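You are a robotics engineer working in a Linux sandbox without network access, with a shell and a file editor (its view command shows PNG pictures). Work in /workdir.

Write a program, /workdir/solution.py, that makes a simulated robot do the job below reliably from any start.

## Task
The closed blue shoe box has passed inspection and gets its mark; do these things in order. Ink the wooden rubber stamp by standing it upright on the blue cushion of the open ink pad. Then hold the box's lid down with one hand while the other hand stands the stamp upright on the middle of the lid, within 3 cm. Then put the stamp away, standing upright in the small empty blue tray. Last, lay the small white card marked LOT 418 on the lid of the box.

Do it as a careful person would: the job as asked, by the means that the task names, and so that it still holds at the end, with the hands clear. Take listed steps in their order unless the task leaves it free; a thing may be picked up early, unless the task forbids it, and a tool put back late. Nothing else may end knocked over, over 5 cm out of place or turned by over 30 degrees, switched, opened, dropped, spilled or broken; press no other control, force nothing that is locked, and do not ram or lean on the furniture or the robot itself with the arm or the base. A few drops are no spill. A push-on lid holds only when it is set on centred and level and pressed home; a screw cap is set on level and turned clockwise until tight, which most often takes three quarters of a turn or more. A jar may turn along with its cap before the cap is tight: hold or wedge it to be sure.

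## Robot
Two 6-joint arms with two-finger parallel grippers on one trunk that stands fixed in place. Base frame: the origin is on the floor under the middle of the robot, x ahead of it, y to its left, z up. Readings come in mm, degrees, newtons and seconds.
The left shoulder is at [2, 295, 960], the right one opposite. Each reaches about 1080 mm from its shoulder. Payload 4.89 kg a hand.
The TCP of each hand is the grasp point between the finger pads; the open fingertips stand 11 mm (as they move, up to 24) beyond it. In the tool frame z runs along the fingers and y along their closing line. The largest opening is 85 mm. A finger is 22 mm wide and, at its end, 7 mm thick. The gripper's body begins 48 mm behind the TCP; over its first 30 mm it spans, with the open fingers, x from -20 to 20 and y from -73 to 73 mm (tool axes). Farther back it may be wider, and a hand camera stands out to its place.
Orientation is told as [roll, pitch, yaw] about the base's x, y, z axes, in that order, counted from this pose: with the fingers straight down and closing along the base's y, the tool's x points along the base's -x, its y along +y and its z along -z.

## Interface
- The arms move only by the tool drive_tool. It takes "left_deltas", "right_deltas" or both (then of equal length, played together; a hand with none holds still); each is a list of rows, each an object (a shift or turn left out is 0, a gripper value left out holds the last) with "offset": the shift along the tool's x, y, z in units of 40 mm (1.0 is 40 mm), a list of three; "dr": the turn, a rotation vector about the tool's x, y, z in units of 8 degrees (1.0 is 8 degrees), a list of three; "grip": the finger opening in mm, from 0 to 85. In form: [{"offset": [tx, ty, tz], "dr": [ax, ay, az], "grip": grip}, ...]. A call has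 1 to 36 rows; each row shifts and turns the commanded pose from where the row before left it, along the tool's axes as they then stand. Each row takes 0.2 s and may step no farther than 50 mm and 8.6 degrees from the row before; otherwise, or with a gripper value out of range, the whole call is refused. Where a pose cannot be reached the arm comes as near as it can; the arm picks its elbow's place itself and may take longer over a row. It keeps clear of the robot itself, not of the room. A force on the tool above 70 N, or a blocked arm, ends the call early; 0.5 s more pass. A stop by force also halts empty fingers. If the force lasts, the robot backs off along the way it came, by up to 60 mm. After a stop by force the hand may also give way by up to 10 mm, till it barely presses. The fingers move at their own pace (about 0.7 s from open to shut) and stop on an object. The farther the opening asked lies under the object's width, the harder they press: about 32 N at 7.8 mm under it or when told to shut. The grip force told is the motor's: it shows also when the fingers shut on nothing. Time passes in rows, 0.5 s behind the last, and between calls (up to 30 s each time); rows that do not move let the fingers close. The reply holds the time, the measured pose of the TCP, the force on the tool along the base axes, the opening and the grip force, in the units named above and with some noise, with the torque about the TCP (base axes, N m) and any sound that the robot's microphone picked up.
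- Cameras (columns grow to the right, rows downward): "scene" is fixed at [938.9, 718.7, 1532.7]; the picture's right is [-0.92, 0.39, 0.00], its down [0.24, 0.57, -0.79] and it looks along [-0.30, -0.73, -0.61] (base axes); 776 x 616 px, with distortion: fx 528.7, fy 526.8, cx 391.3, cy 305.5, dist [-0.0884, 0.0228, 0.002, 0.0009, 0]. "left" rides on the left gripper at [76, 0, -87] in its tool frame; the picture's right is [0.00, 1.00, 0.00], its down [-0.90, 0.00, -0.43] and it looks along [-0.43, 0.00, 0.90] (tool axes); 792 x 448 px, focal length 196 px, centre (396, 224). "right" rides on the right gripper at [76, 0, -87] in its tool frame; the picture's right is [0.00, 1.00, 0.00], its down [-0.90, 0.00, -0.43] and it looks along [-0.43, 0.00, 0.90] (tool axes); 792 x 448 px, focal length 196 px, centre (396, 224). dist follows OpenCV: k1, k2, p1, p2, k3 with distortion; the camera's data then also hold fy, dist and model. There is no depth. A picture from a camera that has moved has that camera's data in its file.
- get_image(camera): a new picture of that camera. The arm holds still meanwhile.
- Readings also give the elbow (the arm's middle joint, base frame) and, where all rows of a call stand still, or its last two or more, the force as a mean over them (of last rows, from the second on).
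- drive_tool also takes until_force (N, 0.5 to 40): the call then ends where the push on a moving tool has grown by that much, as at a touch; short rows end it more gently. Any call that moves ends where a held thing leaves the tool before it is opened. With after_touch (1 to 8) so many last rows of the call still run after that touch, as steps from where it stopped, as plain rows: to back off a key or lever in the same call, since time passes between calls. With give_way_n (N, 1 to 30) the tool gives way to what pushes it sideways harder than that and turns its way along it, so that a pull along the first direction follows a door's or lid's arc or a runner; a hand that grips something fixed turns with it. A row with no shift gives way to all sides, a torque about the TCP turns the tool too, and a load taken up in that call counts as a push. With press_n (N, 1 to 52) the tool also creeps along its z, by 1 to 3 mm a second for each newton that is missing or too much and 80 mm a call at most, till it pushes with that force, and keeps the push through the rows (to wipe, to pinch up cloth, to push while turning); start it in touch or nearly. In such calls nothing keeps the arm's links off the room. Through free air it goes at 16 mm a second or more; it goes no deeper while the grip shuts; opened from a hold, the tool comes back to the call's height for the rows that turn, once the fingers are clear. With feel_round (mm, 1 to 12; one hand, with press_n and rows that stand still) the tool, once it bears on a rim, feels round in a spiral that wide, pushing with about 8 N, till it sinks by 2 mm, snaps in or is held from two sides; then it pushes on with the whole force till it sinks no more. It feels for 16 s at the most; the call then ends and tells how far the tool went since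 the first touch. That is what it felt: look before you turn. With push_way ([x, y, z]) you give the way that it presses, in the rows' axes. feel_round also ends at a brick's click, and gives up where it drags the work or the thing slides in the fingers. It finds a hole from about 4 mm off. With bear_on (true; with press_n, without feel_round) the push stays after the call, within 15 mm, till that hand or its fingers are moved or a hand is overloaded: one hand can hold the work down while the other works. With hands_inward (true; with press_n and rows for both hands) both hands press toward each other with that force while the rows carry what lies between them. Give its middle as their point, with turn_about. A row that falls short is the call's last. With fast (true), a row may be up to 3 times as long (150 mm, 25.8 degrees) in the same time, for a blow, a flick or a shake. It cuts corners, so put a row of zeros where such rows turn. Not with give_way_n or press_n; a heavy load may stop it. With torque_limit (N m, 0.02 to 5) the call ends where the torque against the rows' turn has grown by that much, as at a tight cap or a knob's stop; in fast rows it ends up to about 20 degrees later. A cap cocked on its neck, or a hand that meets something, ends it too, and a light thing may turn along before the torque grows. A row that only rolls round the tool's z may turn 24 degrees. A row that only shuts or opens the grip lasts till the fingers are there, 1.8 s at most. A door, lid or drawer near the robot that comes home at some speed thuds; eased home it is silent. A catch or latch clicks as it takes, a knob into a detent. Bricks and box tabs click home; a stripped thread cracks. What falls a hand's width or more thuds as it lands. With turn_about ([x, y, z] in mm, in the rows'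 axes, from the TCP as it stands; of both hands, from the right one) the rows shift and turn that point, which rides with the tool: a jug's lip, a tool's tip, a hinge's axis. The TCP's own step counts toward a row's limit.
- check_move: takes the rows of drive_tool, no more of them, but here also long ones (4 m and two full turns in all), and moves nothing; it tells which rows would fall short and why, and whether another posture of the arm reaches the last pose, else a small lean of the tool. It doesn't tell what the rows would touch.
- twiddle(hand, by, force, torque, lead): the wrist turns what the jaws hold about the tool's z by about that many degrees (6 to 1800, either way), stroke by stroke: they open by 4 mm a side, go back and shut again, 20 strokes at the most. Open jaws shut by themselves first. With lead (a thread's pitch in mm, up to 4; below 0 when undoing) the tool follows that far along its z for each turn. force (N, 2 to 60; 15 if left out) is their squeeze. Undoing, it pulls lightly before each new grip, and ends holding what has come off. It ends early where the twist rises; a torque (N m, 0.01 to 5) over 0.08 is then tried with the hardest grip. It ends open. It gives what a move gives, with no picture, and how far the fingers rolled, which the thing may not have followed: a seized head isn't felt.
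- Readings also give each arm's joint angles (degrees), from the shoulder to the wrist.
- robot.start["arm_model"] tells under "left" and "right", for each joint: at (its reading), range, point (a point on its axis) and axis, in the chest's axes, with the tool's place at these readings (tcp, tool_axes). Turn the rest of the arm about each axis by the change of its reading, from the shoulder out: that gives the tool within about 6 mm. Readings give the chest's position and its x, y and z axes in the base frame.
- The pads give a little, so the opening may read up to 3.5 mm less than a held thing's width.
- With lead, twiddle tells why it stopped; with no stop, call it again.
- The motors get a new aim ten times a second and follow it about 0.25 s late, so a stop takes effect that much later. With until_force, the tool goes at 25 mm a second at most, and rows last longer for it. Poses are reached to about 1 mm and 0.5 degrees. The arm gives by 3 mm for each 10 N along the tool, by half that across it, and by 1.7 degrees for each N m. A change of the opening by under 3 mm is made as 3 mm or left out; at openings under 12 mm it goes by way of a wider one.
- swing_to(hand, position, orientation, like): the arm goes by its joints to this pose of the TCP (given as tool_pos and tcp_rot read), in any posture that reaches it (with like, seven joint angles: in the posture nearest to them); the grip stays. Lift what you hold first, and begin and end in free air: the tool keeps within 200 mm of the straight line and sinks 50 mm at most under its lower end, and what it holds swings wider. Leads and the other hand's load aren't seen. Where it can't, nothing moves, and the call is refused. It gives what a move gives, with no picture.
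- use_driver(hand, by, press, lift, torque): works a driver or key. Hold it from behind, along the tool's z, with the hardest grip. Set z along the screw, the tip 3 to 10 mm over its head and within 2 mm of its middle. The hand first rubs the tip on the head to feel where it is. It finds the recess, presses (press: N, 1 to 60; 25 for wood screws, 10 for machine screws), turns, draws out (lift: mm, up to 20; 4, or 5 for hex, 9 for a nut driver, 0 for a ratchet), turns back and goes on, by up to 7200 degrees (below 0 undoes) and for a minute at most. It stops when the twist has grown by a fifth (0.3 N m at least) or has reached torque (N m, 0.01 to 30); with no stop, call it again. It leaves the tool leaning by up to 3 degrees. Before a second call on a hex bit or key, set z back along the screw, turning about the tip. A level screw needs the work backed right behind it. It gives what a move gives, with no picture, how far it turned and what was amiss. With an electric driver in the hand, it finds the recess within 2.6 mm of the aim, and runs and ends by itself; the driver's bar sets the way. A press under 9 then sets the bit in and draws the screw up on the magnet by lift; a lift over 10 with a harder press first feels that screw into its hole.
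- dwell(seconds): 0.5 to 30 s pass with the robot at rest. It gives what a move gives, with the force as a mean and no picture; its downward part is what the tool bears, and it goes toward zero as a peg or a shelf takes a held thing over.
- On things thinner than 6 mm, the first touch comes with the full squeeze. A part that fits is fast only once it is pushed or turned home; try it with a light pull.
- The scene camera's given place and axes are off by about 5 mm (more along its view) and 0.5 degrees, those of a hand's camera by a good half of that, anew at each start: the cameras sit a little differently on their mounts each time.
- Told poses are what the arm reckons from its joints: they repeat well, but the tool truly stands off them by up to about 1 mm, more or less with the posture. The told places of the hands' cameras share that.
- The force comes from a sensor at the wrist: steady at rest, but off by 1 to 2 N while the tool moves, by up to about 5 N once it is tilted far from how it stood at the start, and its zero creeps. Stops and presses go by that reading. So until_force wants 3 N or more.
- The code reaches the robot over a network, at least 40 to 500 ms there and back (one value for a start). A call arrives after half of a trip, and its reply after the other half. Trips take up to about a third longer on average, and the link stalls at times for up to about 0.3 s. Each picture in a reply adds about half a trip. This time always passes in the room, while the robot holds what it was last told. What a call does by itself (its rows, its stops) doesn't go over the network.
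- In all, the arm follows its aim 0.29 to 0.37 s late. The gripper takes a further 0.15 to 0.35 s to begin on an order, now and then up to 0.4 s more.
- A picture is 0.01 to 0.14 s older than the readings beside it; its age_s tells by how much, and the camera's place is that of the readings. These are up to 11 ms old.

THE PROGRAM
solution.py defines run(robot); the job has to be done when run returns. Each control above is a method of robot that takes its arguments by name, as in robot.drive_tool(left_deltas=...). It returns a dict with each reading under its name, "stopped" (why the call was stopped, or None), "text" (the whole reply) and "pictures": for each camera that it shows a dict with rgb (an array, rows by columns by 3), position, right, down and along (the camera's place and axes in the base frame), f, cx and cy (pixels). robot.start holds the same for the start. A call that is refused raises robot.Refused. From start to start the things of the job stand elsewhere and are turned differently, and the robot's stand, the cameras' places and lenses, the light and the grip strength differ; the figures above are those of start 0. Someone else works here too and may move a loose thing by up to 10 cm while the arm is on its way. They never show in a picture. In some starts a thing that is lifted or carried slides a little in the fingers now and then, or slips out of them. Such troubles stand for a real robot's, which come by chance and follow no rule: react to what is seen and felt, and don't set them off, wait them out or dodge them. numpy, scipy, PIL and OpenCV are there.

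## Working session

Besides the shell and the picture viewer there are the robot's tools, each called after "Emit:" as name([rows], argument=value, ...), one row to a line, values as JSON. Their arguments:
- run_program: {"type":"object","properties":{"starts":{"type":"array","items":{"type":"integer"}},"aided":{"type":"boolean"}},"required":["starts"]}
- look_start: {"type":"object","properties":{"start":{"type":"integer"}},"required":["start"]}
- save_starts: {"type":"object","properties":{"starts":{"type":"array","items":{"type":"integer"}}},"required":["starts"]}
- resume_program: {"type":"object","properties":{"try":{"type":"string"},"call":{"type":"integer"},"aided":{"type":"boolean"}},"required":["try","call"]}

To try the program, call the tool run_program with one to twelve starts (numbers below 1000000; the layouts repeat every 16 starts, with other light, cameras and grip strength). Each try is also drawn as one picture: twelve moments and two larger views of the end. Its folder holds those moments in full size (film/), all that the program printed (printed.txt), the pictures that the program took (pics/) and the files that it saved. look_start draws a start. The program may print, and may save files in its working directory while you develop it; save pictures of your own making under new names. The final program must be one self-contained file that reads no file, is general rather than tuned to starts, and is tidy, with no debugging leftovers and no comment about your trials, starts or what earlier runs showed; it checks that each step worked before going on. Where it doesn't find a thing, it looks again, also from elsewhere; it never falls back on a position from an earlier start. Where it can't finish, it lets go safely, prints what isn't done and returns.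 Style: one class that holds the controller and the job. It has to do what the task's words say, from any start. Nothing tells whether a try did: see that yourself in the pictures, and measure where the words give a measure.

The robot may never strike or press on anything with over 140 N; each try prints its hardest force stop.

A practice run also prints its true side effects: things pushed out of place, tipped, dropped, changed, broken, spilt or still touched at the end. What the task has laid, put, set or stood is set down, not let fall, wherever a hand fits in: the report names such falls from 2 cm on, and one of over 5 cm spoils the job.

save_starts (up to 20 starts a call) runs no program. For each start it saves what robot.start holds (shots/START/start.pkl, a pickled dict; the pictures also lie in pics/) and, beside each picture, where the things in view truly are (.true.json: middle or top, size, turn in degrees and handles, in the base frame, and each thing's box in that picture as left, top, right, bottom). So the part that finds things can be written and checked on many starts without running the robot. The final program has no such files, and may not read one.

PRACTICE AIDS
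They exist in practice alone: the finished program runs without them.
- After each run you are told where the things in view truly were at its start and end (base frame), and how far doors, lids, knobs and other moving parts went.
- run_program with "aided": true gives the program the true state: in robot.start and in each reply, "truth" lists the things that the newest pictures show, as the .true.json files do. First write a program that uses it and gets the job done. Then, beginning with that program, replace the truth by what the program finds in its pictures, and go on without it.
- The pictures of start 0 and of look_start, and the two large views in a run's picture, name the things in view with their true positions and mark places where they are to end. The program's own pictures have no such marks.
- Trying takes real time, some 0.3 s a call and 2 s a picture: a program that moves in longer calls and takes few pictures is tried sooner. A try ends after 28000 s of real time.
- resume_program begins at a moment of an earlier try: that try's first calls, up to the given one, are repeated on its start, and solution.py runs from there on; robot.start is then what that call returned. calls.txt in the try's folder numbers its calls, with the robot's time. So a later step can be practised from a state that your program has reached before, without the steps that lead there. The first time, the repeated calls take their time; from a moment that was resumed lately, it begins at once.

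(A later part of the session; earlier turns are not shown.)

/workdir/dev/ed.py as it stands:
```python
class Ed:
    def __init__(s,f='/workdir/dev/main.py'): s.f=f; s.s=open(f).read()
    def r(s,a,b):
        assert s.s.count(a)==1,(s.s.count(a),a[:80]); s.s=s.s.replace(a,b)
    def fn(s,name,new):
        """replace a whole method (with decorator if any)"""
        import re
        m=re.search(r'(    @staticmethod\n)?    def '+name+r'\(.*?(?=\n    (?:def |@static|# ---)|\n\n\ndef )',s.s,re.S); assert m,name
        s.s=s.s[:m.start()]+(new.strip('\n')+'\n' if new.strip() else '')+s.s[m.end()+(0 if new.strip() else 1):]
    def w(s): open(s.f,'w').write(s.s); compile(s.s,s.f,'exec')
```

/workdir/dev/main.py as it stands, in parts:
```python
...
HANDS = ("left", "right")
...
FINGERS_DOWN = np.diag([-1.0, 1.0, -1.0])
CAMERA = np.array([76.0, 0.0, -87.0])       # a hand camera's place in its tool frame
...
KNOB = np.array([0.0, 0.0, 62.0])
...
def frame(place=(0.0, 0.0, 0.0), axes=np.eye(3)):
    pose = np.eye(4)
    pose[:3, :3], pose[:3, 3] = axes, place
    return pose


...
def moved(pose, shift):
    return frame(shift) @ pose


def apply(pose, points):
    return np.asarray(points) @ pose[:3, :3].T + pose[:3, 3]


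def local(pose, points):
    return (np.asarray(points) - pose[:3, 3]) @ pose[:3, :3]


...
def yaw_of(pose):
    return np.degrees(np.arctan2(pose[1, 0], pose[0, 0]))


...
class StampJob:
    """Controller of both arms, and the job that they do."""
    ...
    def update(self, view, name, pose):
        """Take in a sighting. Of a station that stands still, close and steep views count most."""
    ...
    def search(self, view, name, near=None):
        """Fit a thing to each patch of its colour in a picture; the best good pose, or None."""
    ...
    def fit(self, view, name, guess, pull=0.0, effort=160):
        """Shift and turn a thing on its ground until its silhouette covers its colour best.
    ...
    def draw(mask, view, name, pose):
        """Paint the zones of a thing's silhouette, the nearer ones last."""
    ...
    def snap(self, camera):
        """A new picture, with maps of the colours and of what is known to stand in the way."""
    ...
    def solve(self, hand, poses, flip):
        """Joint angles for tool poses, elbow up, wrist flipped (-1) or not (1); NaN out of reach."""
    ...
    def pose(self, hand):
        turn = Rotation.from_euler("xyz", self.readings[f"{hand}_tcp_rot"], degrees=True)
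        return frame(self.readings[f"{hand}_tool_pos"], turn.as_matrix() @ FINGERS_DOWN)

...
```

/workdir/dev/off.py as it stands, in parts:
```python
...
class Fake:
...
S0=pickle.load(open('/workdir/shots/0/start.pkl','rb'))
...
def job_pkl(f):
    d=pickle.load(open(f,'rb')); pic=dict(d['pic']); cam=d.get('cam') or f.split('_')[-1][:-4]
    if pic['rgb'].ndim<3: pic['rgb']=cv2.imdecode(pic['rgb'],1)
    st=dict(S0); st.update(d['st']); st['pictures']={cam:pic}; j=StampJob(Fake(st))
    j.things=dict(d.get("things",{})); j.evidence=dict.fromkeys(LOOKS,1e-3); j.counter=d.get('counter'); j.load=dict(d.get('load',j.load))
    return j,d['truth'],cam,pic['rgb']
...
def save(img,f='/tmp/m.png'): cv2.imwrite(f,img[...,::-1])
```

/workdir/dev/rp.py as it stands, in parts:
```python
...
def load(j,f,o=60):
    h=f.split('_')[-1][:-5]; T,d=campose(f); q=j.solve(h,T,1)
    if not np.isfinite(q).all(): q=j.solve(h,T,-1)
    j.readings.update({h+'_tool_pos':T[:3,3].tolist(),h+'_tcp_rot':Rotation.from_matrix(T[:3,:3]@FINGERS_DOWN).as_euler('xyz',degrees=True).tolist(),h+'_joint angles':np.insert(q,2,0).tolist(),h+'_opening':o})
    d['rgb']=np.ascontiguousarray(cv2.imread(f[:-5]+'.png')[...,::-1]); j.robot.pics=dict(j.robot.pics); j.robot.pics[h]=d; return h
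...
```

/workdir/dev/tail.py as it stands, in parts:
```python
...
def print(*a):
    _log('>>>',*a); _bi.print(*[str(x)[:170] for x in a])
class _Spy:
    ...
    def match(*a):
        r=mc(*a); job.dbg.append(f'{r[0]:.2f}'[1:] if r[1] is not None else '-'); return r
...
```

View /tmp/m.png

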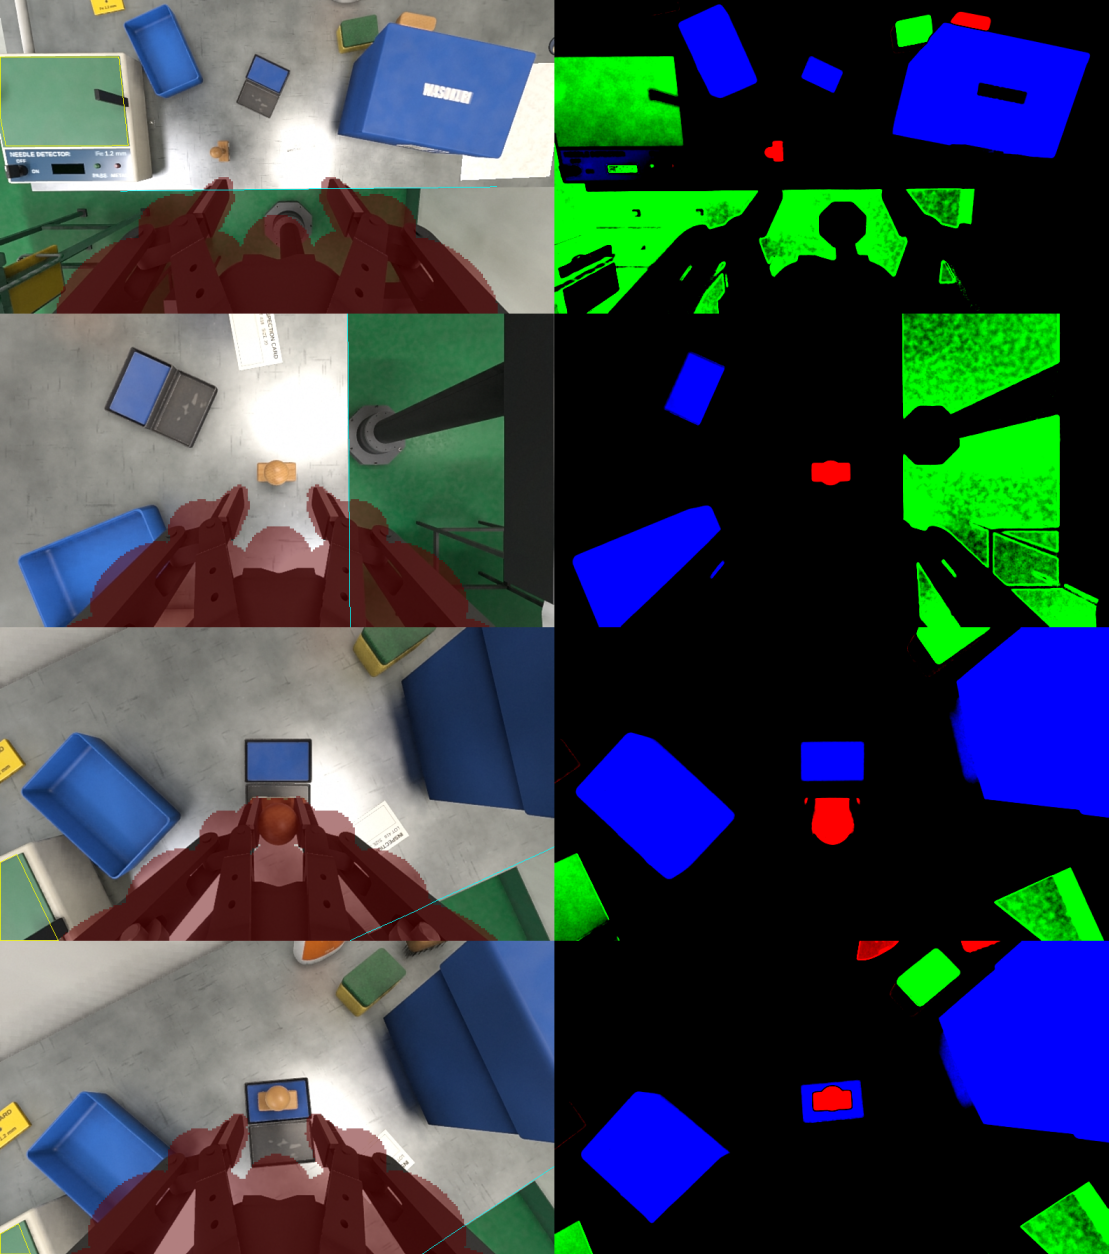

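```bash
cd /workdir/dev; cat > t18.py <<'E'
from off import *
np.set_printoptions(suppress=True,precision=1,linewidth=200)
def tool_of(c):
    Rt=np.array([[0,1,0],[-.9,0,-.43],[-.43,0,.9]]); Rt=Rt/np.linalg.norm(Rt,axis=1,keepdims=True)
    Rb=np.array([c['right'],c['down'],c['along']]); R=Rb.T@Rt; return frame(c['position']-R@CAMERA,R)
ims=[]
for f in ('027_start138/pics/016_left','027_start138/pics/022_left','027_start138/pics/028_left'):
    c=json.load(open(f'../runs/{f}.json')); rgb=cv2.imread(f'../runs/{f}.png')[...,::-1]; T=tool_of(c); print(f,T[:3,3],Rotation.from_matrix(T[:3,:3]).as_euler('ZYZ',degrees=True))
    j=StampJob(Fake(dict(S0))); j.robot.pics={'x':dict(c,rgb=rgb)}; j.current_balls=lambda h:np.array([[0,0,0,1.]]); v=j.snap('x')
    if '016' in f: H=np.linalg.inv(T)@frame((753,262,860))
    X=T@H; print(' stamp expected',X[:3,3])
    z=4; im=cv2.resize(rgb[190:320,330:460],None,fx=z,fy=z,interpolation=cv2.INTER_CUBIC)
    w=SimpleNamespace(place=v.place,matrix=np.array([[z,0,-z*330+1.5],[0,z,-z*190+1.5],[0,0,1]])@v.matrix)
    m=j.draw(np.zeros(im.shape[:2],np.uint8),w,'stamp',X); cv2.drawContours(im,cv2.findContours(np.uint8(m==3),cv2.RETR_LIST,cv2.CHAIN_APPROX_NONE)[0],-1,(255,255,0)); ims.append(im)
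s=cv2.imread('../runs/027_start138/pics/033_right.png')[...,::-1]; a=cv2.resize(s[230:360,370:500],(520,520),interpolation=cv2.INTER_CUBIC)
s=cv2.imread('../runs/027_start138/pics/030_scene.png')[...,::-1]; b=cv2.resize(s[240:370,450:580],(520,520),interpolation=cv2.INTER_CUBIC)
s=cv2.imread('../runs/027_start138/film/05_68s.png')[...,::-1]; c=cv2.resize(s[120:220,270:370],(520,520),interpolation=cv2.INTER_CUBIC)
save(np.vstack([np.hstack(ims),np.hstack([a,b,c])]))
E
./py t18.py
```

```text
027_start138/pics/016_left [754.1 263.3 922.4] [119.6 149.9 179.5]
 stamp expected [753. 262. 860.]
027_start138/pics/022_left [905.5 124.1 991.1] [  3.4 149.9 179.6]
 stamp expected [904.9 125.7 928.7]
027_start138/pics/028_left [983.1 123.3 976.5] [  3.6 150.2 179.8]
 stamp expected [982.  125.  914.1]
```

View /tmp/m.png

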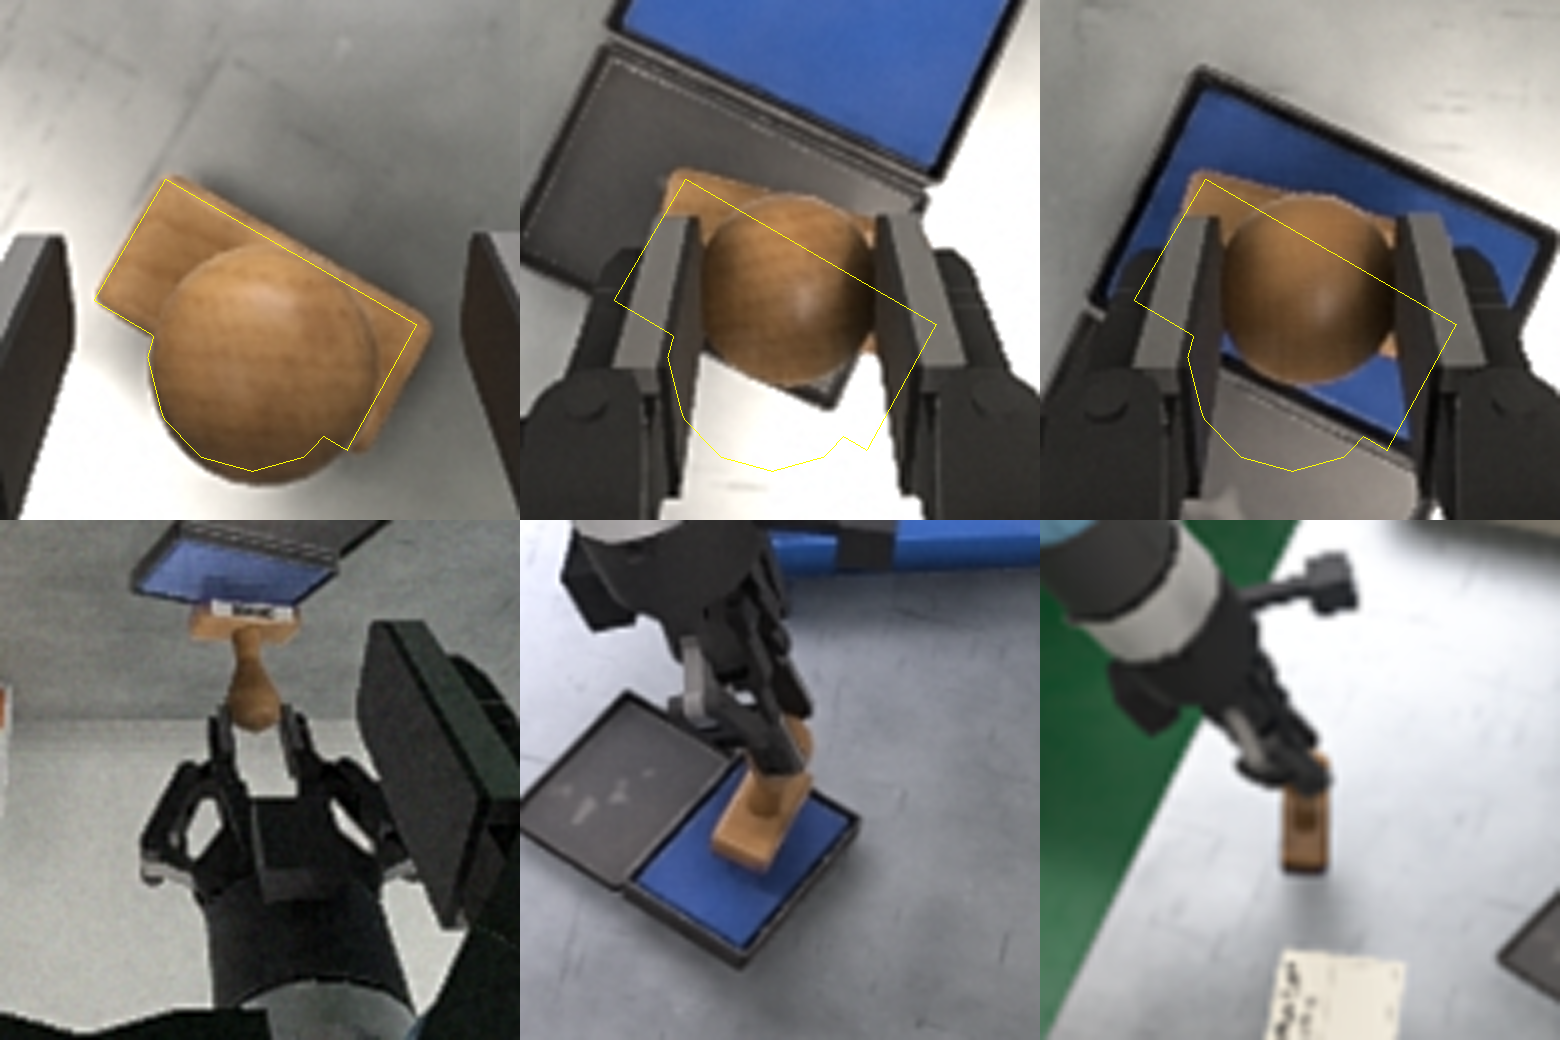

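```bash
cd /workdir/dev; ./py - <<'E'
from ed import Ed
e=Ed()
e.r('''    def fit(self, view, name, guess, pull=0.0, effort=160):
        """Shift and turn a thing on its ground until its silhouette covers its colour best.

        pull holds it to the guess in directions that the picture leaves open. The result tells
        the pose, how well the silhouette matches and what share of it is in sight.
        """''','''    def fit(self, view, name, guess, pull=0.0, effort=160, ways=np.eye(3)[:2]):
        """Shift a thing along two ways, and turn it level, until its silhouette covers its colour best.

        pull holds it to the guess in directions that the picture leaves open. The result tells
        the pose, how well the silhouette matches and what share of it is in sight.
        """''')
e.r("frame(middle - turn @ middle + (values[0], values[1], 0), turn)","frame(middle - turn @ middle + values[:2] @ ways, turn)")
e.w()
E
cat > t19.py <<'E'
from off import *
import glob,re
np.set_printoptions(suppress=True,precision=1,linewidth=200)
def tool_of(c):
    Rt=np.array([[0,1,0],[-.9,0,-.43],[-.43,0,.9]]); Rt=Rt/np.linalg.norm(Rt,axis=1,keepdims=True)
    Rb=np.array([c['right'],c['down'],c['along']]); R=Rb.T@Rt; U,_,V=np.linalg.svd(R); R=U@V; return frame(c['position']-R@CAMERA,R)
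ims=[]
def tile(j,v,rgb,X):
    z=3; im=cv2.resize(rgb[180:310,330:460],None,fx=z,fy=z,interpolation=cv2.INTER_CUBIC); a=cv2.resize(np.uint8(np.isfinite(v.arms[180:310,330:460])),None,fx=z,fy=z,interpolation=0)>0; im[a]=im[a]//2+np.uint8([60,0,0])
    w=SimpleNamespace(place=v.place,matrix=np.array([[z,0,-z*330+1],[0,z,-z*180+1],[0,0,1]])@v.matrix)
    m=j.draw(np.zeros(im.shape[:2],np.uint8),w,'stamp',X); cv2.drawContours(im,cv2.findContours(np.uint8(m==3),cv2.RETR_LIST,cv2.CHAIN_APPROX_NONE)[0],-1,(255,255,0)); return im
def slid(n):
    c=json.load(open(f'../runs/027_start138/pics/016_left.json')); H=np.linalg.inv(tool_of(c))@frame((754,263,860))
    f=f'027_start138/pics/{n}_left'; c=json.load(open(f'../runs/{f}.json')); rgb=cv2.imread(f'../runs/{f}.png')[...,::-1]; T=tool_of(c)
    j=StampJob(Fake(dict(S0))); j.robot.pics={'left':dict(c,rgb=rgb)}; j.counter=frame((628,0,860))
    j.readings.update({'left_tool_pos':T[:3,3],'left_tcp_rot':Rotation.from_matrix(T[:3,:3]@FINGERS_DOWN).as_euler('xyz',degrees=True),'left_opening':30.7,'left_joint angles':np.insert(j.solve('left',T,1),2,0)})
    j.load['left']='stamp',H; return j,rgb
if __name__=='__main__':
    for n in ('022','028'):
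        j,rgb=slid(n); T=j.pose('left'); X=T@j.load['left'][1]; j.load['left']=None; v=j.snap('left')
        for s in (0,18):
            F=j.fit(v,'stamp',moved(X,s*T[:3,2]),ways=T[:3,[0,2]].T); print(n,s,local(T,apply(F.pose,KNOB)),round(yaw_of(F.pose)-yaw_of(X)),round(F.match,2),round(F.seen,2),'gravity',-T[2,:3]); ims.append(tile(j,v,rgb,F.pose))
    for lg in glob.glob('../runs/0*/log.txt'):
        L=open(lg).read().split('\n')
        for i,l in enumerate(L):
            m=re.search(r'held: off (\[.*\]) tilt (\S+) yaw (\S+)',l)
            if m and np.linalg.norm(eval(m[1]))>4.5:
                n=int(re.match(r'#(\d+)',L[i-2])[1]); f=glob.glob(lg[:-7]+f'c{n:03d}_*.pkl')[0]; j,t,cam,rgb=job_pkl(f); h=[h for h in HANDS if j.load[h]][0]; T=j.pose(h)
                print(f[8:],h,'off in tool',np.array(eval(m[1]))@T[:3,:3],'gravity',-T[2,:3],m[2],m[3])
    save(np.hstack(ims))
E
./py t19.py
```

```text
022 0 [-2.  -0.2 17.5] 14 0.97 0.75 gravity [-0.5 -0.   0.9]
022 18 [-2.3 -0.2 18.3] 14 0.97 0.75 gravity [-0.5 -0.   0.9]
028 0 [-4.9 -0.2 21.4] 17 0.96 0.75 gravity [-0.5 -0.   0.9]
028 18 [-5.3 -0.2 21.7] 16 0.96 0.75 gravity [-0.5 -0.   0.9]
009_start23/c033_right.pkl right off in tool [4.2 0.2 2.9] gravity [-0.6 -0.   0.8] 0 -1
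009_start23/c036_left.pkl right off in tool [ 5.  -0.   3.5] gravity [-0.6 -0.   0.8] 0 -1
009_start23/c041_right.pkl right off in tool [5.  0.  3.5] gravity [-0.6 -0.   0.8] 0 -1
009_start23/c045_right.pkl right off in tool [4.2 0.2 2.9] gravity [-0.6  0.   0.8] 0 -1
010_start25/c047_right.pkl right off in tool [ 4.9 -0.9  1.2] gravity [-0.4 -0.   0.9] 1 1
016_start61/c199_left.pkl left off in tool [-5.8  0.3  2. ] gravity [ 0.2 -0.   1. ] 0 1
010_start32/c065_right.pkl right off in tool [-4.9 -0.1 -1.2] gravity [-0.4 -0.   0.9] 1 0
007_start9/c016_left.pkl left off in tool [-6.9 -0.7 -1.2] gravity [-0.2  0.   1. ] 0 2
007_start9/c020_left.pkl left off in tool [-6.   0.4 -1. ] gravity [-0.2  0.   1. ] 0 2
011_start33/c050_left.pkl left off in tool [1.2 1.7 9.7] gravity [ 0.4 -0.7  0.6] 3 0
011_start33/c054_left.pkl left off in tool [2.  2.3 9.8] gravity [ 0.4 -0.7  0.6] 3 0
011_start33/c068_left.pkl left off in tool [4.3 0.1 2.5] gravity [-0.5 -0.   0.9] 0 -2
028_start124/c064_right.pkl right off in tool [-7.5  1.7  9.7] gravity [-0.4 -0.   0.9] 5 -3
028_start124/c068_right.pkl right off in tool [-8.6  1.   9.2] gravity [-0.4  0.   0.9] 5 -2
015_start56/c317_left.pkl left off in tool [ 4.7 -0.1  1.7] gravity [-0.3 -0.   0.9] 0 -2
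015_start56/c321_left.pkl left off in tool [ 4.7 -0.1  1.7] gravity [-0.3 -0.   0.9] 0 -2
012_start33/c016_left.pkl left off in tool [4.3 0.8 2.5] gravity [-0.5 -0.   0.9] 0 0
012_start33/c020_left.pkl left off in tool [ 4.4 -0.2  2.5] gravity [-0.5 -0.   0.9] 0 0
012_start33/c081_left.pkl left off in tool [3.1 0.1 3.4] gravity [-0.6 -0.   0.8] 1 1
012_start33/c085_left.pkl left off in tool [3.1 0.1 3.4] gravity [-0.6 -0.   0.8] 0 1
010_start19/c020_right.pkl right off in tool [-1.8  2.5 -3.4] gravity [-0.5  0.   0.9] 5 0
007_start2/c069_left.pkl left off in tool [-4.9  0.3 -1.7] gravity [-0.5  0.   0.9] 0 1
008_start12/c068_right.pkl right off in tool [-3.8 -2.5 -0.7] gravity [-0.4 -0.   0.9] 8 1
012_start41/c016_left.pkl left off in tool [-6.9  0.5 -1.2] gravity [-0.2 -0.   1. ] 0 -1
012_start41/c020_left.pkl left off in tool [-7.   1.5 -1.3] gravity [-0.2 -0.   1. ] 0 -1
012_start41/c128_left.pkl left off in tool [-5.9 -0.3 -1.1] gravity [-0.2 -0.   1. ] 1 3
012_start41/c132_left.pkl left off in tool [-7.6 -2.3 -2.4] gravity [-0.2 -0.   1. ] 4 5
016_start62/c143_right.pkl right off in tool [-4.7 -1.2 -1.2] gravity [-0.3 -0.   1. ] 2 -6
016_start62/c154_right.pkl right off in tool [-4.7 -1.1 -1.3] gravity [-0.3 -0.   1. ] 2 -6
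015_start57/c030_left.pkl left off in tool [ 5.2 -0.5 -1.1] gravity [-0.2 -0.   1. ] 3 3
015_start57/c034_left.pkl left off in tool [ 4.6 -1.1 -2.2] gravity [-0.2 -0.   1. ] 2 3
015_start57/c060_left.pkl left off in tool [ 6.6 -0.7 -3.2] gravity [0.2 0.  1. ] 1 -1
015_start57/c064_left.pkl left off in tool [ 6.5  0.3 -3.2] gravity [0.2 0.  1. ] 1 -1
015_start57/c150_left.pkl left off in tool [4.4 0.1 3.2] gravity [-0.3 -0.   1. ] 0 -4
015_start57/c354_left.pkl left off in tool [5.  0.  0.9] gravity [-0.2  0.   1. ] 1 -2
015_start57/c407_left.pkl left off in tool [ 5.1 -1.4 -1.1] gravity [-0.2 -0.   1. ] 3 -3
015_start57/c409_left.pkl left off in tool [ 4.5 -1.  -0.2] gravity [-0.2 -0.   1. ] 3 -2
009_start25/c047_right.pkl right off in tool [ 4.6 -0.4  2.1] gravity [-0.4  0.   0.9] 0 1
```

View /tmp/m.png

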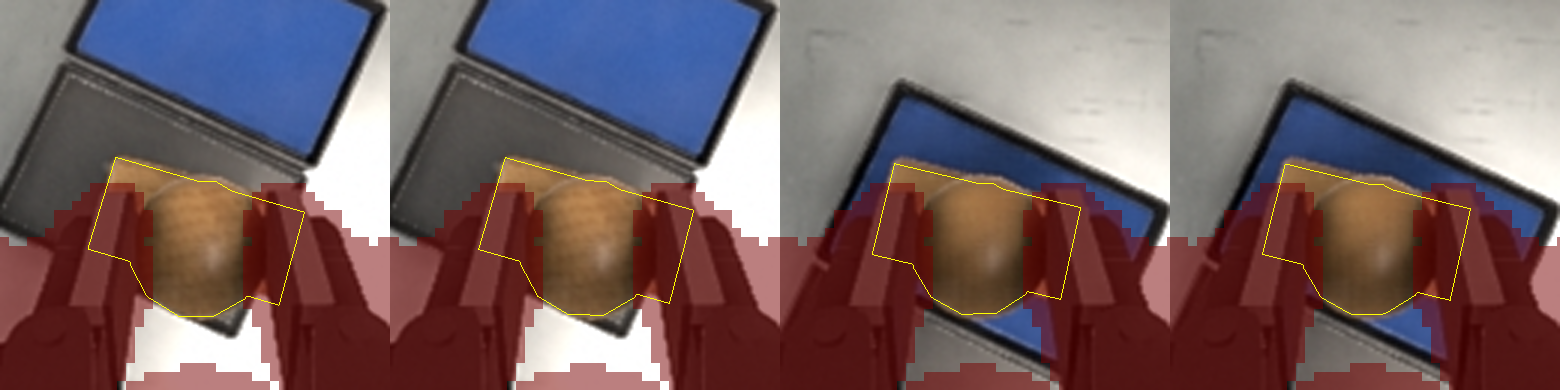

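```bash
cd /workdir/dev; wc -l main.py; sed -n 1,330p main.py
```

```text
1636 main.py
"""Ink the stamp, stamp the shoe box, put the stamp away and lay the card on the lid.

Lengths are in mm, angles in degrees, forces in N. A pose is a 4 x 4 matrix in the base frame;
the pose of a thing is that of the middle of its underside.
"""
from itertools import chain, product
from types import SimpleNamespace

import cv2
import numpy as np
from scipy.ndimage import map_coordinates
from scipy.optimize import minimize
from scipy.spatial.distance import cdist
from scipy.spatial.transform import Rotation

HANDS = ("left", "right")
OTHER = {"left": "right", "right": "left"}
SIDE = {"left": 1.0, "right": -1.0}
UP = np.array([0.0, 0.0, 1.0])
FINGERS_DOWN = np.diag([-1.0, 1.0, -1.0])
CAMERA = np.array([76.0, 0.0, -87.0])       # a hand camera's place in its tool frame
FREE_RAY = np.array([-0.22, 0.0, 0.975])    # its line of sight just past the fingertips
TIP = 24.0                                  # shut fingertips beyond the TCP

COUNTER = 860.0
WORK_CENTRE = np.array([700.0, 0.0])        # where both arms work with ease
WORK_DEPTH = 430.0                          # on the right, cleaning things stand behind it
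BOX = (309.0, 219.0, 130.0)
TRAY = (128.0, 198.0, 30.0)
CUSHION = (100.0, 62.0, 14.0)
PAD_LID = (110.0, 72.0, 10.0)               # lies open along a long side of the cushion
CARD = (105.0, 74.0, 1.0)
PLATE = (226.0, 332.0, 52.0)                # the green top of the needle detector
BLOCK = (62.0, 31.0, 17.0)                  # the foot of the stamp
KNOB = np.array([0.0, 0.0, 62.0])
KNOB_RADIUS = 15.5
STANDING_HEIGHT = {"pad": CUSHION[2], "box": BOX[2], "tray": 3.0, "counter": 0.0}

MARGIN = 14.0                               # kept between a travelling arm and the things
ARM_GAP = 20.0                              # kept between the two arms on top of that
KNOB_OPENING = 62.0
NARROW_OPENING = 46.0                       # for the knob of a stamp that has fallen over
FINGER_LAG = 3.0                            # by which a dragging fingertip trails its aim
GOOD_MATCH = 0.78                           # overlap of a silhouette with its colour in a picture
FAIR_MATCH = 0.7                            # the same, for a thing that is expected there
CARD_MATCH = 0.57                           # correlation of the card's face with a picture
BLANK_HANDICAP = 0.22                       # by which the card's blank back has to match better
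CARD_SLANT = (30, 58)                       # lines of sight to the card, from the vertical
MARGINAL = 1000.0                           # cost of a pose that leaves no room for corrections
TRIES = 12


def frame(place=(0.0, 0.0, 0.0), axes=np.eye(3)):
    pose = np.eye(4)
    pose[:3, :3], pose[:3, 3] = axes, place
    return pose


def turned(axis, degrees, place=(0.0, 0.0, 0.0)):
    return frame(place, Rotation.from_euler(axis, degrees, degrees=True).as_matrix())


def aimed(heading, lean, roll):
    """Tool leaning from straight down toward a heading; roll 0 has the camera underneath."""
    return turned("ZYZ", [heading, 180.0 - lean, roll])


def moved(pose, shift):
    return frame(shift) @ pose


def apply(pose, points):
    return np.asarray(points) @ pose[:3, :3].T + pose[:3, 3]


def local(pose, points):
    return (np.asarray(points) - pose[:3, 3]) @ pose[:3, :3]


def apart(one, two):
    """Distance and angle between two poses."""
    cosine = (np.trace(one[:3, :3].T @ two[:3, :3]) - 1.0) / 2.0
    return np.linalg.norm(one[:3, 3] - two[:3, 3]), np.degrees(np.arccos(np.clip(cosine, -1, 1)))


def between(one, two, share):
    turn = Rotation.from_matrix(one[:3, :3].T @ two[:3, :3]).as_rotvec()
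    return frame(one[:3, 3] + share * (two[:3, 3] - one[:3, 3]),
                 one[:3, :3] @ Rotation.from_rotvec(share * turn).as_matrix())


def level(way):
    """The level unit vector along a direction."""
    return np.append(way[:2], 0.0) / np.hypot(*way[:2])


def yaw_of(pose):
    return np.degrees(np.arctan2(pose[1, 0], pose[0, 0]))


def upright(pose):
    return pose[2, 2] > np.cos(np.radians(10))


def outline(size, height, per_side=6):
    """Points round a level rectangle, side by side."""
    corners = np.array([[1, 1], [-1, 1], [-1, -1], [1, -1], [1, 1]]) * size[:2] / 2.0
    flat = np.vstack([np.linspace(a, b, per_side, endpoint=False)
                      for a, b in zip(corners, corners[1:])])
    return np.column_stack([flat, np.full(len(flat), height)])


def lattice(half, step):
    """A square of level points, as the rows and columns of a picture."""
    ticks = step * np.arange(-int(half / step), int(half / step) + 1)
    return np.stack([*np.meshgrid(ticks, ticks), np.zeros((len(ticks),) * 2)], axis=-1)


def ring(radius, height):
    angles = np.linspace(0.0, 2.0 * np.pi, 12, endpoint=False)
    return np.column_stack([radius * np.cos(angles), radius * np.sin(angles), np.full(12, height)])


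# What is looked for: its colour, and its shape as convex clouds of points.
LOOKS = {
    "box": ("blue", [np.vstack([outline((301, 211), 0), outline(BOX, 94), outline(BOX, BOX[2])])]),
    "tray": ("blue", [np.vstack([outline(TRAY, 0), outline(TRAY, TRAY[2])])]),
    "pad": ("blue", [outline(CUSHION, CUSHION[2])]),
    "detector": ("green", [outline(PLATE, PLATE[2])]),
    "stamp": ("wood", [
        outline((58, 28), BLOCK[2], 2),
        np.vstack([ring(7, BLOCK[2]), ring(6.5, 38)]),
        np.vstack([ring(6.5, 37)] + [ring(15 * np.cos(a), 61.5 + 15 * np.sin(a))
                                     for a in np.radians([-25, 0, 25, 50, 75])])]),
}
# Zones of a silhouette: of any colour, of the thing's colour or that of ink, of the thing's colour.
OPEN, INKY, PLAIN = 1, 2, 3
STAMP_FOOT = np.vstack([outline((57, 27), 1, 2), outline((60, 30), BLOCK[2] - 1, 2)])
STAMP_LABEL = np.array([(x, 15.5, z) for x, z in product((-29, 29), (3, 16))])
# The ways in which the stamp can rest on a level top: upright, on a side, on an end.
STAMP_RESTS = (frame(), turned("x", 90, (0, 39, 15.5)), turned("y", 108, (-39, 0, 35)))
STAMP_LEANING = turned("x", 56, (0, 32, 13))    # with its knob on the rim of the tray
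STAMP_BALLS = np.array([(x, 0, 12, 15) for x in (-20, 0, 20)] + [(0, 0, 36, 9), (*KNOB, KNOB_RADIUS)])
# The card's face, painted in this order: middle, size and log brightness of paper, words and frame.
CARD_PRINT = (((0, 0), CARD[:2], 0.0), ((-15.5, 27.9), (59, 7), -0.3), ((30.8, 27.9), (28, 7), -0.3),
              ((-31.4, 15.8), (30.5, 6), -0.14), ((4.7, 15.8), (28.5, 6), -0.14),
              ((0, -12.6), (93, 38.4), -0.15), ((0, -12.6), (91, 36.4), 0.0))
CARD_BALLS = np.column_stack([outline(CARD, 0.5, 3), np.full(12, 0.5)])


class StampJob:
    """Controller of both arms, and the job that they do."""

    def __init__(self, robot):
        self.robot = robot
        self.readings = dict(robot.start)
        self.things = {}                        # name: pose, for all that has been found
        self.evidence = {}                      # name: weight of the sightings behind that pose
        self.counter = None                     # on the counter's front edge, x pointing inward
        self.pad_lid = np.zeros(3)              # evidence of the way from the cushion to its dark lid
        self.load = dict.fromkeys(HANDS)        # name and pose in the tool frame of what is held
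        self.failures = []                      # tool poses at which taking or standing the stamp failed
        self.card_sides = [frame()]             # how it may lie: once lifted, it may fall face down
        self.holder = None                      # the hand that is pressing on the lid
        self.free_force = np.zeros(3)           # what that hand felt before it pressed
        self.read_arm_model()

    # ------------------------------------------------------------------ the job

    def run(self):
        steps = [("inking the stamp", lambda: self.stand_stamp("pad")),
                 ("stamping the lid", lambda: self.stand_stamp("box")),
                 ("putting the stamp away", lambda: self.stand_stamp("tray")),
                 ("laying the card on the lid", self.lay_card)]
        while steps and self.persist(*steps[0]):
            print("done:", steps.pop(0)[0])
        self.persist("emptying the hands", self.free_up, tries=2)
        for hand in HANDS:
            self.persist(f"clearing the {hand} hand", lambda: self.clear_away(hand), tries=2)
        if steps:
            print("not done:", ", ".join(name for name, _ in steps))

    def persist(self, name, step, tries=TRIES):
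        """Repeat a step until it goes through. Each step starts from what is seen and felt."""
        for _ in range(tries):
            try:
                step()
                return True
            except (RuntimeError, self.robot.Refused) as trouble:
                print(f"{name}: {trouble}")
        return False

    def clear_away(self, hand):
        """Park a hand; a load that found no better place is first lowered onto what is under it."""
        pose = self.pose(hand)
        if self.load[hand] and self.feel(hand, moved(pose, (COUNTER - pose[2, 3]) * UP)):
            self.let_go(hand, NARROW_OPENING)
        self.park(hand, self.flip(hand))

    def free_up(self):
        """Let go of the lid, and set down whatever an unfinished move has left in a hand."""
        self.release_lid()
        for hand in HANDS:
            if self.holds(hand, "stamp"):
                self.spot_card()
                self.carry_stamp(hand, "counter")
            elif self.holds(hand, "card"):
                self.put_card_down(hand, "counter")

    # ------------------------------------------------------------------ the stamp

    def stand_stamp(self, station):
        """Stand the stamp on a station, by way of another one where one grip won't reach."""
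        self.free_up()
        for _ in range(5):
            self.survey("box", "tray", "pad", "stamp")
            plan = self.plan_transfer(station)
            if plan is None:
                self.nudge_stamp()
                self.look_closer()
                continue
            self.park(OTHER[plan.hand])
            self.failures.append(plan.grip)
            self.pick_stamp(plan.hand, plan.grip)
            self.failures.clear()
            self.carry_stamp(plan.hand, plan.target)
            if plan.target == station:
                return
        raise RuntimeError("the stamp does not get within reach of its place")

    def plan_transfer(self, station):
        """Choose the hand, its grip and the station to go to next; a fallen stamp is stood up first."""
        stamp, here = self.things["stamp"], self.station_of_stamp()
        for target in (station, "pad", "counter") if upright(stamp) else ("counter",):
            if target != station and target == here:
                continue
            if target == "counter":
                self.spot_card()
            plans = [self.best_grip(hand, target) for hand in HANDS]
            for plan in sorted(filter(None, plans), key=lambda plan: plan.cost):
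                if target != "box" or self.plan_hold(plan.hand, [plan.placing]) is not None:
                    return plan
        return None

    def best_grip(self, hand, target):
        """The cheapest free grip from which the stamp can be stood on the target, if any."""
        stamp, places = self.things["stamp"], self.stamp_places(target)
        grips = np.array([self.knob_grip(aimed(*angles)) for angles
                          in product(range(-180, 180, 10), (0, *range(10, 60, 5)), (0, 180))])
        joints = self.solve(hand, grips, 1)
        leans, camera_rise = np.hypot(grips[:, 0, 2], grips[:, 1, 2]), grips[:, 2, :3] @ CAMERA
        costs = (self.strain(joints) + self.strain(self.solve(hand, frame(25 * UP) @ grips, 1))
                 + 60.0 * np.abs(leans - 0.2) + 2.0 * np.maximum(0.0, 75.0 - camera_rise)
                 + 0.05 * np.abs(joints - self.joints(hand)).sum(axis=1) + self.doubt(grips, 20.0))
        best, limit = None, MARGINAL
        for index in self.cheapest(costs):
            grip, cost = grips[index], costs[index]
            if cost >= limit:
                break
            gap = self.grip_gap(hand, grip)
            if gap < 1:
                continue
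            cost += 5.0 * max(0.0, 12.0 - gap)
            placing = self.best_placing(hand, np.linalg.inv(grip) @ stamp, joints[index], places, limit - cost)
            if placing:
                limit = cost + placing[0]
                best = SimpleNamespace(cost=limit, hand=hand, grip=grip, target=target, placing=placing[1])
        return best

    def doubt(self, tools, radius):
        """A cost for tool poses near, and turned like, those at which an attempt has just failed."""
        costs = np.zeros(len(tools))
        for failed in self.failures:
            alike = np.abs(np.sum(tools[:, :3, 1:3] * failed[:3, 1:3], axis=1)).min(axis=1) > np.cos(np.radians(20))
            costs += 100.0 * (alike & (np.linalg.norm(tools[:, :3, 3] - failed[:3, 3], axis=1) < radius))
        return costs

    def grip_gap(self, hand, grip):
        """The least clearance of an arm that reaches in, shuts its fingers on the knob alone and rises."""
        way = [grip @ frame(-back * UP) for back in (0, 35, 70)] + [self.raised(hand, grip, 90.0)]
        fingers = np.vstack([self.hand_balls(grip, opening)
                             for opening in np.linspace(2 * KNOB_RADIUS, self.knob_opening(), 4)])
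        beside = self.ball_gap(fingers, self.placed(self.things["stamp"], STAMP_BALLS[:-1]))
        return min(self.gap(hand, way, self.knob_opening(), ("stamp", "hollow", "other arm")),
                   self.room_gap(fingers, ("stamp", "hollow", "counter")), beside - 1.0 if beside < 2 else np.inf)

    def knob_opening(self):
        return KNOB_OPENING if upright(self.things["stamp"]) else NARROW_OPENING

    def knob_grip(self, attitude):
        """Tool pose with the knob between the pads and the fingertips off the ground."""
        knob = apply(self.things["stamp"], KNOB)
        axis = attitude[:3, 2]
        lowest = knob[2] + 22.0 * axis[2] - 11.0 * abs(attitude[2, 0])
        short = max(0.0, self.ground(knob) + 4.0 - lowest)
        return moved(attitude, knob + short * axis / axis[2])

    def stamp_places(self, target):
        """Poses that the stamp may take on a target, and their costs.

        On the counter it may also be laid, knob toward the robot, to be taken anew. lift leads to
        the pose to come down from; spare is the room wanted round the hand; shared weighs the room
        left for the other hand.
        """
        if target == "counter":
            spots = self.free_spots(50.0)
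        else:
            slack = {"pad": (0,), "box": (0, 8, 14), "tray": (0, 15)}[target]
            spots = [(moved(self.things[target], (-off * np.cos(a), -off * np.sin(a), 0)), 2.0 * off)
                     for off in slack for a in np.radians((-40, 0, 40) if off else (0,))]
        if target == "pad":
            turns = [(turned("z", half + skew), 3.0 * abs(skew)) for skew in (0, -4, 4, -8, 8) for half in (0, 180)]
        else:
            turns = [(turned("z", yaw), 0.0) for yaw in range(0, 360, 8)]
        if target == "counter":
            lying = [turned("z", yaw) @ rest @ turned("z", half)
                     for yaw, rest, half in product(range(0, 360, 15), STAMP_RESTS[1:], (0, 180))]
            turns += [(turn, 500.0 + 100.0 * turn[0, 2]) for turn in lying]
        poses, costs = (np.array(column) for column in zip(*turns))
        return SimpleNamespace(
            poses=np.concatenate([moved(spot, STANDING_HEIGHT[target] * UP) @ poses for spot, _ in spots]),
            costs=np.concatenate([cost + costs for _, cost in spots]),
            lift=frame(self.lift_off(spots[0][0]) * UP),
            spare=2.0 if target == "counter" else 10.0,
            shared=60.0 if target == "box" else 0.0)

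    def lift_off(self, pose):
        """The rise that takes the stamp clear of its ground there, at the tray also of the rim."""
        return TRAY[2] + 14.0 if self.is_over("tray", TRAY, pose[:3, 3], 20.0) else 24.0
```

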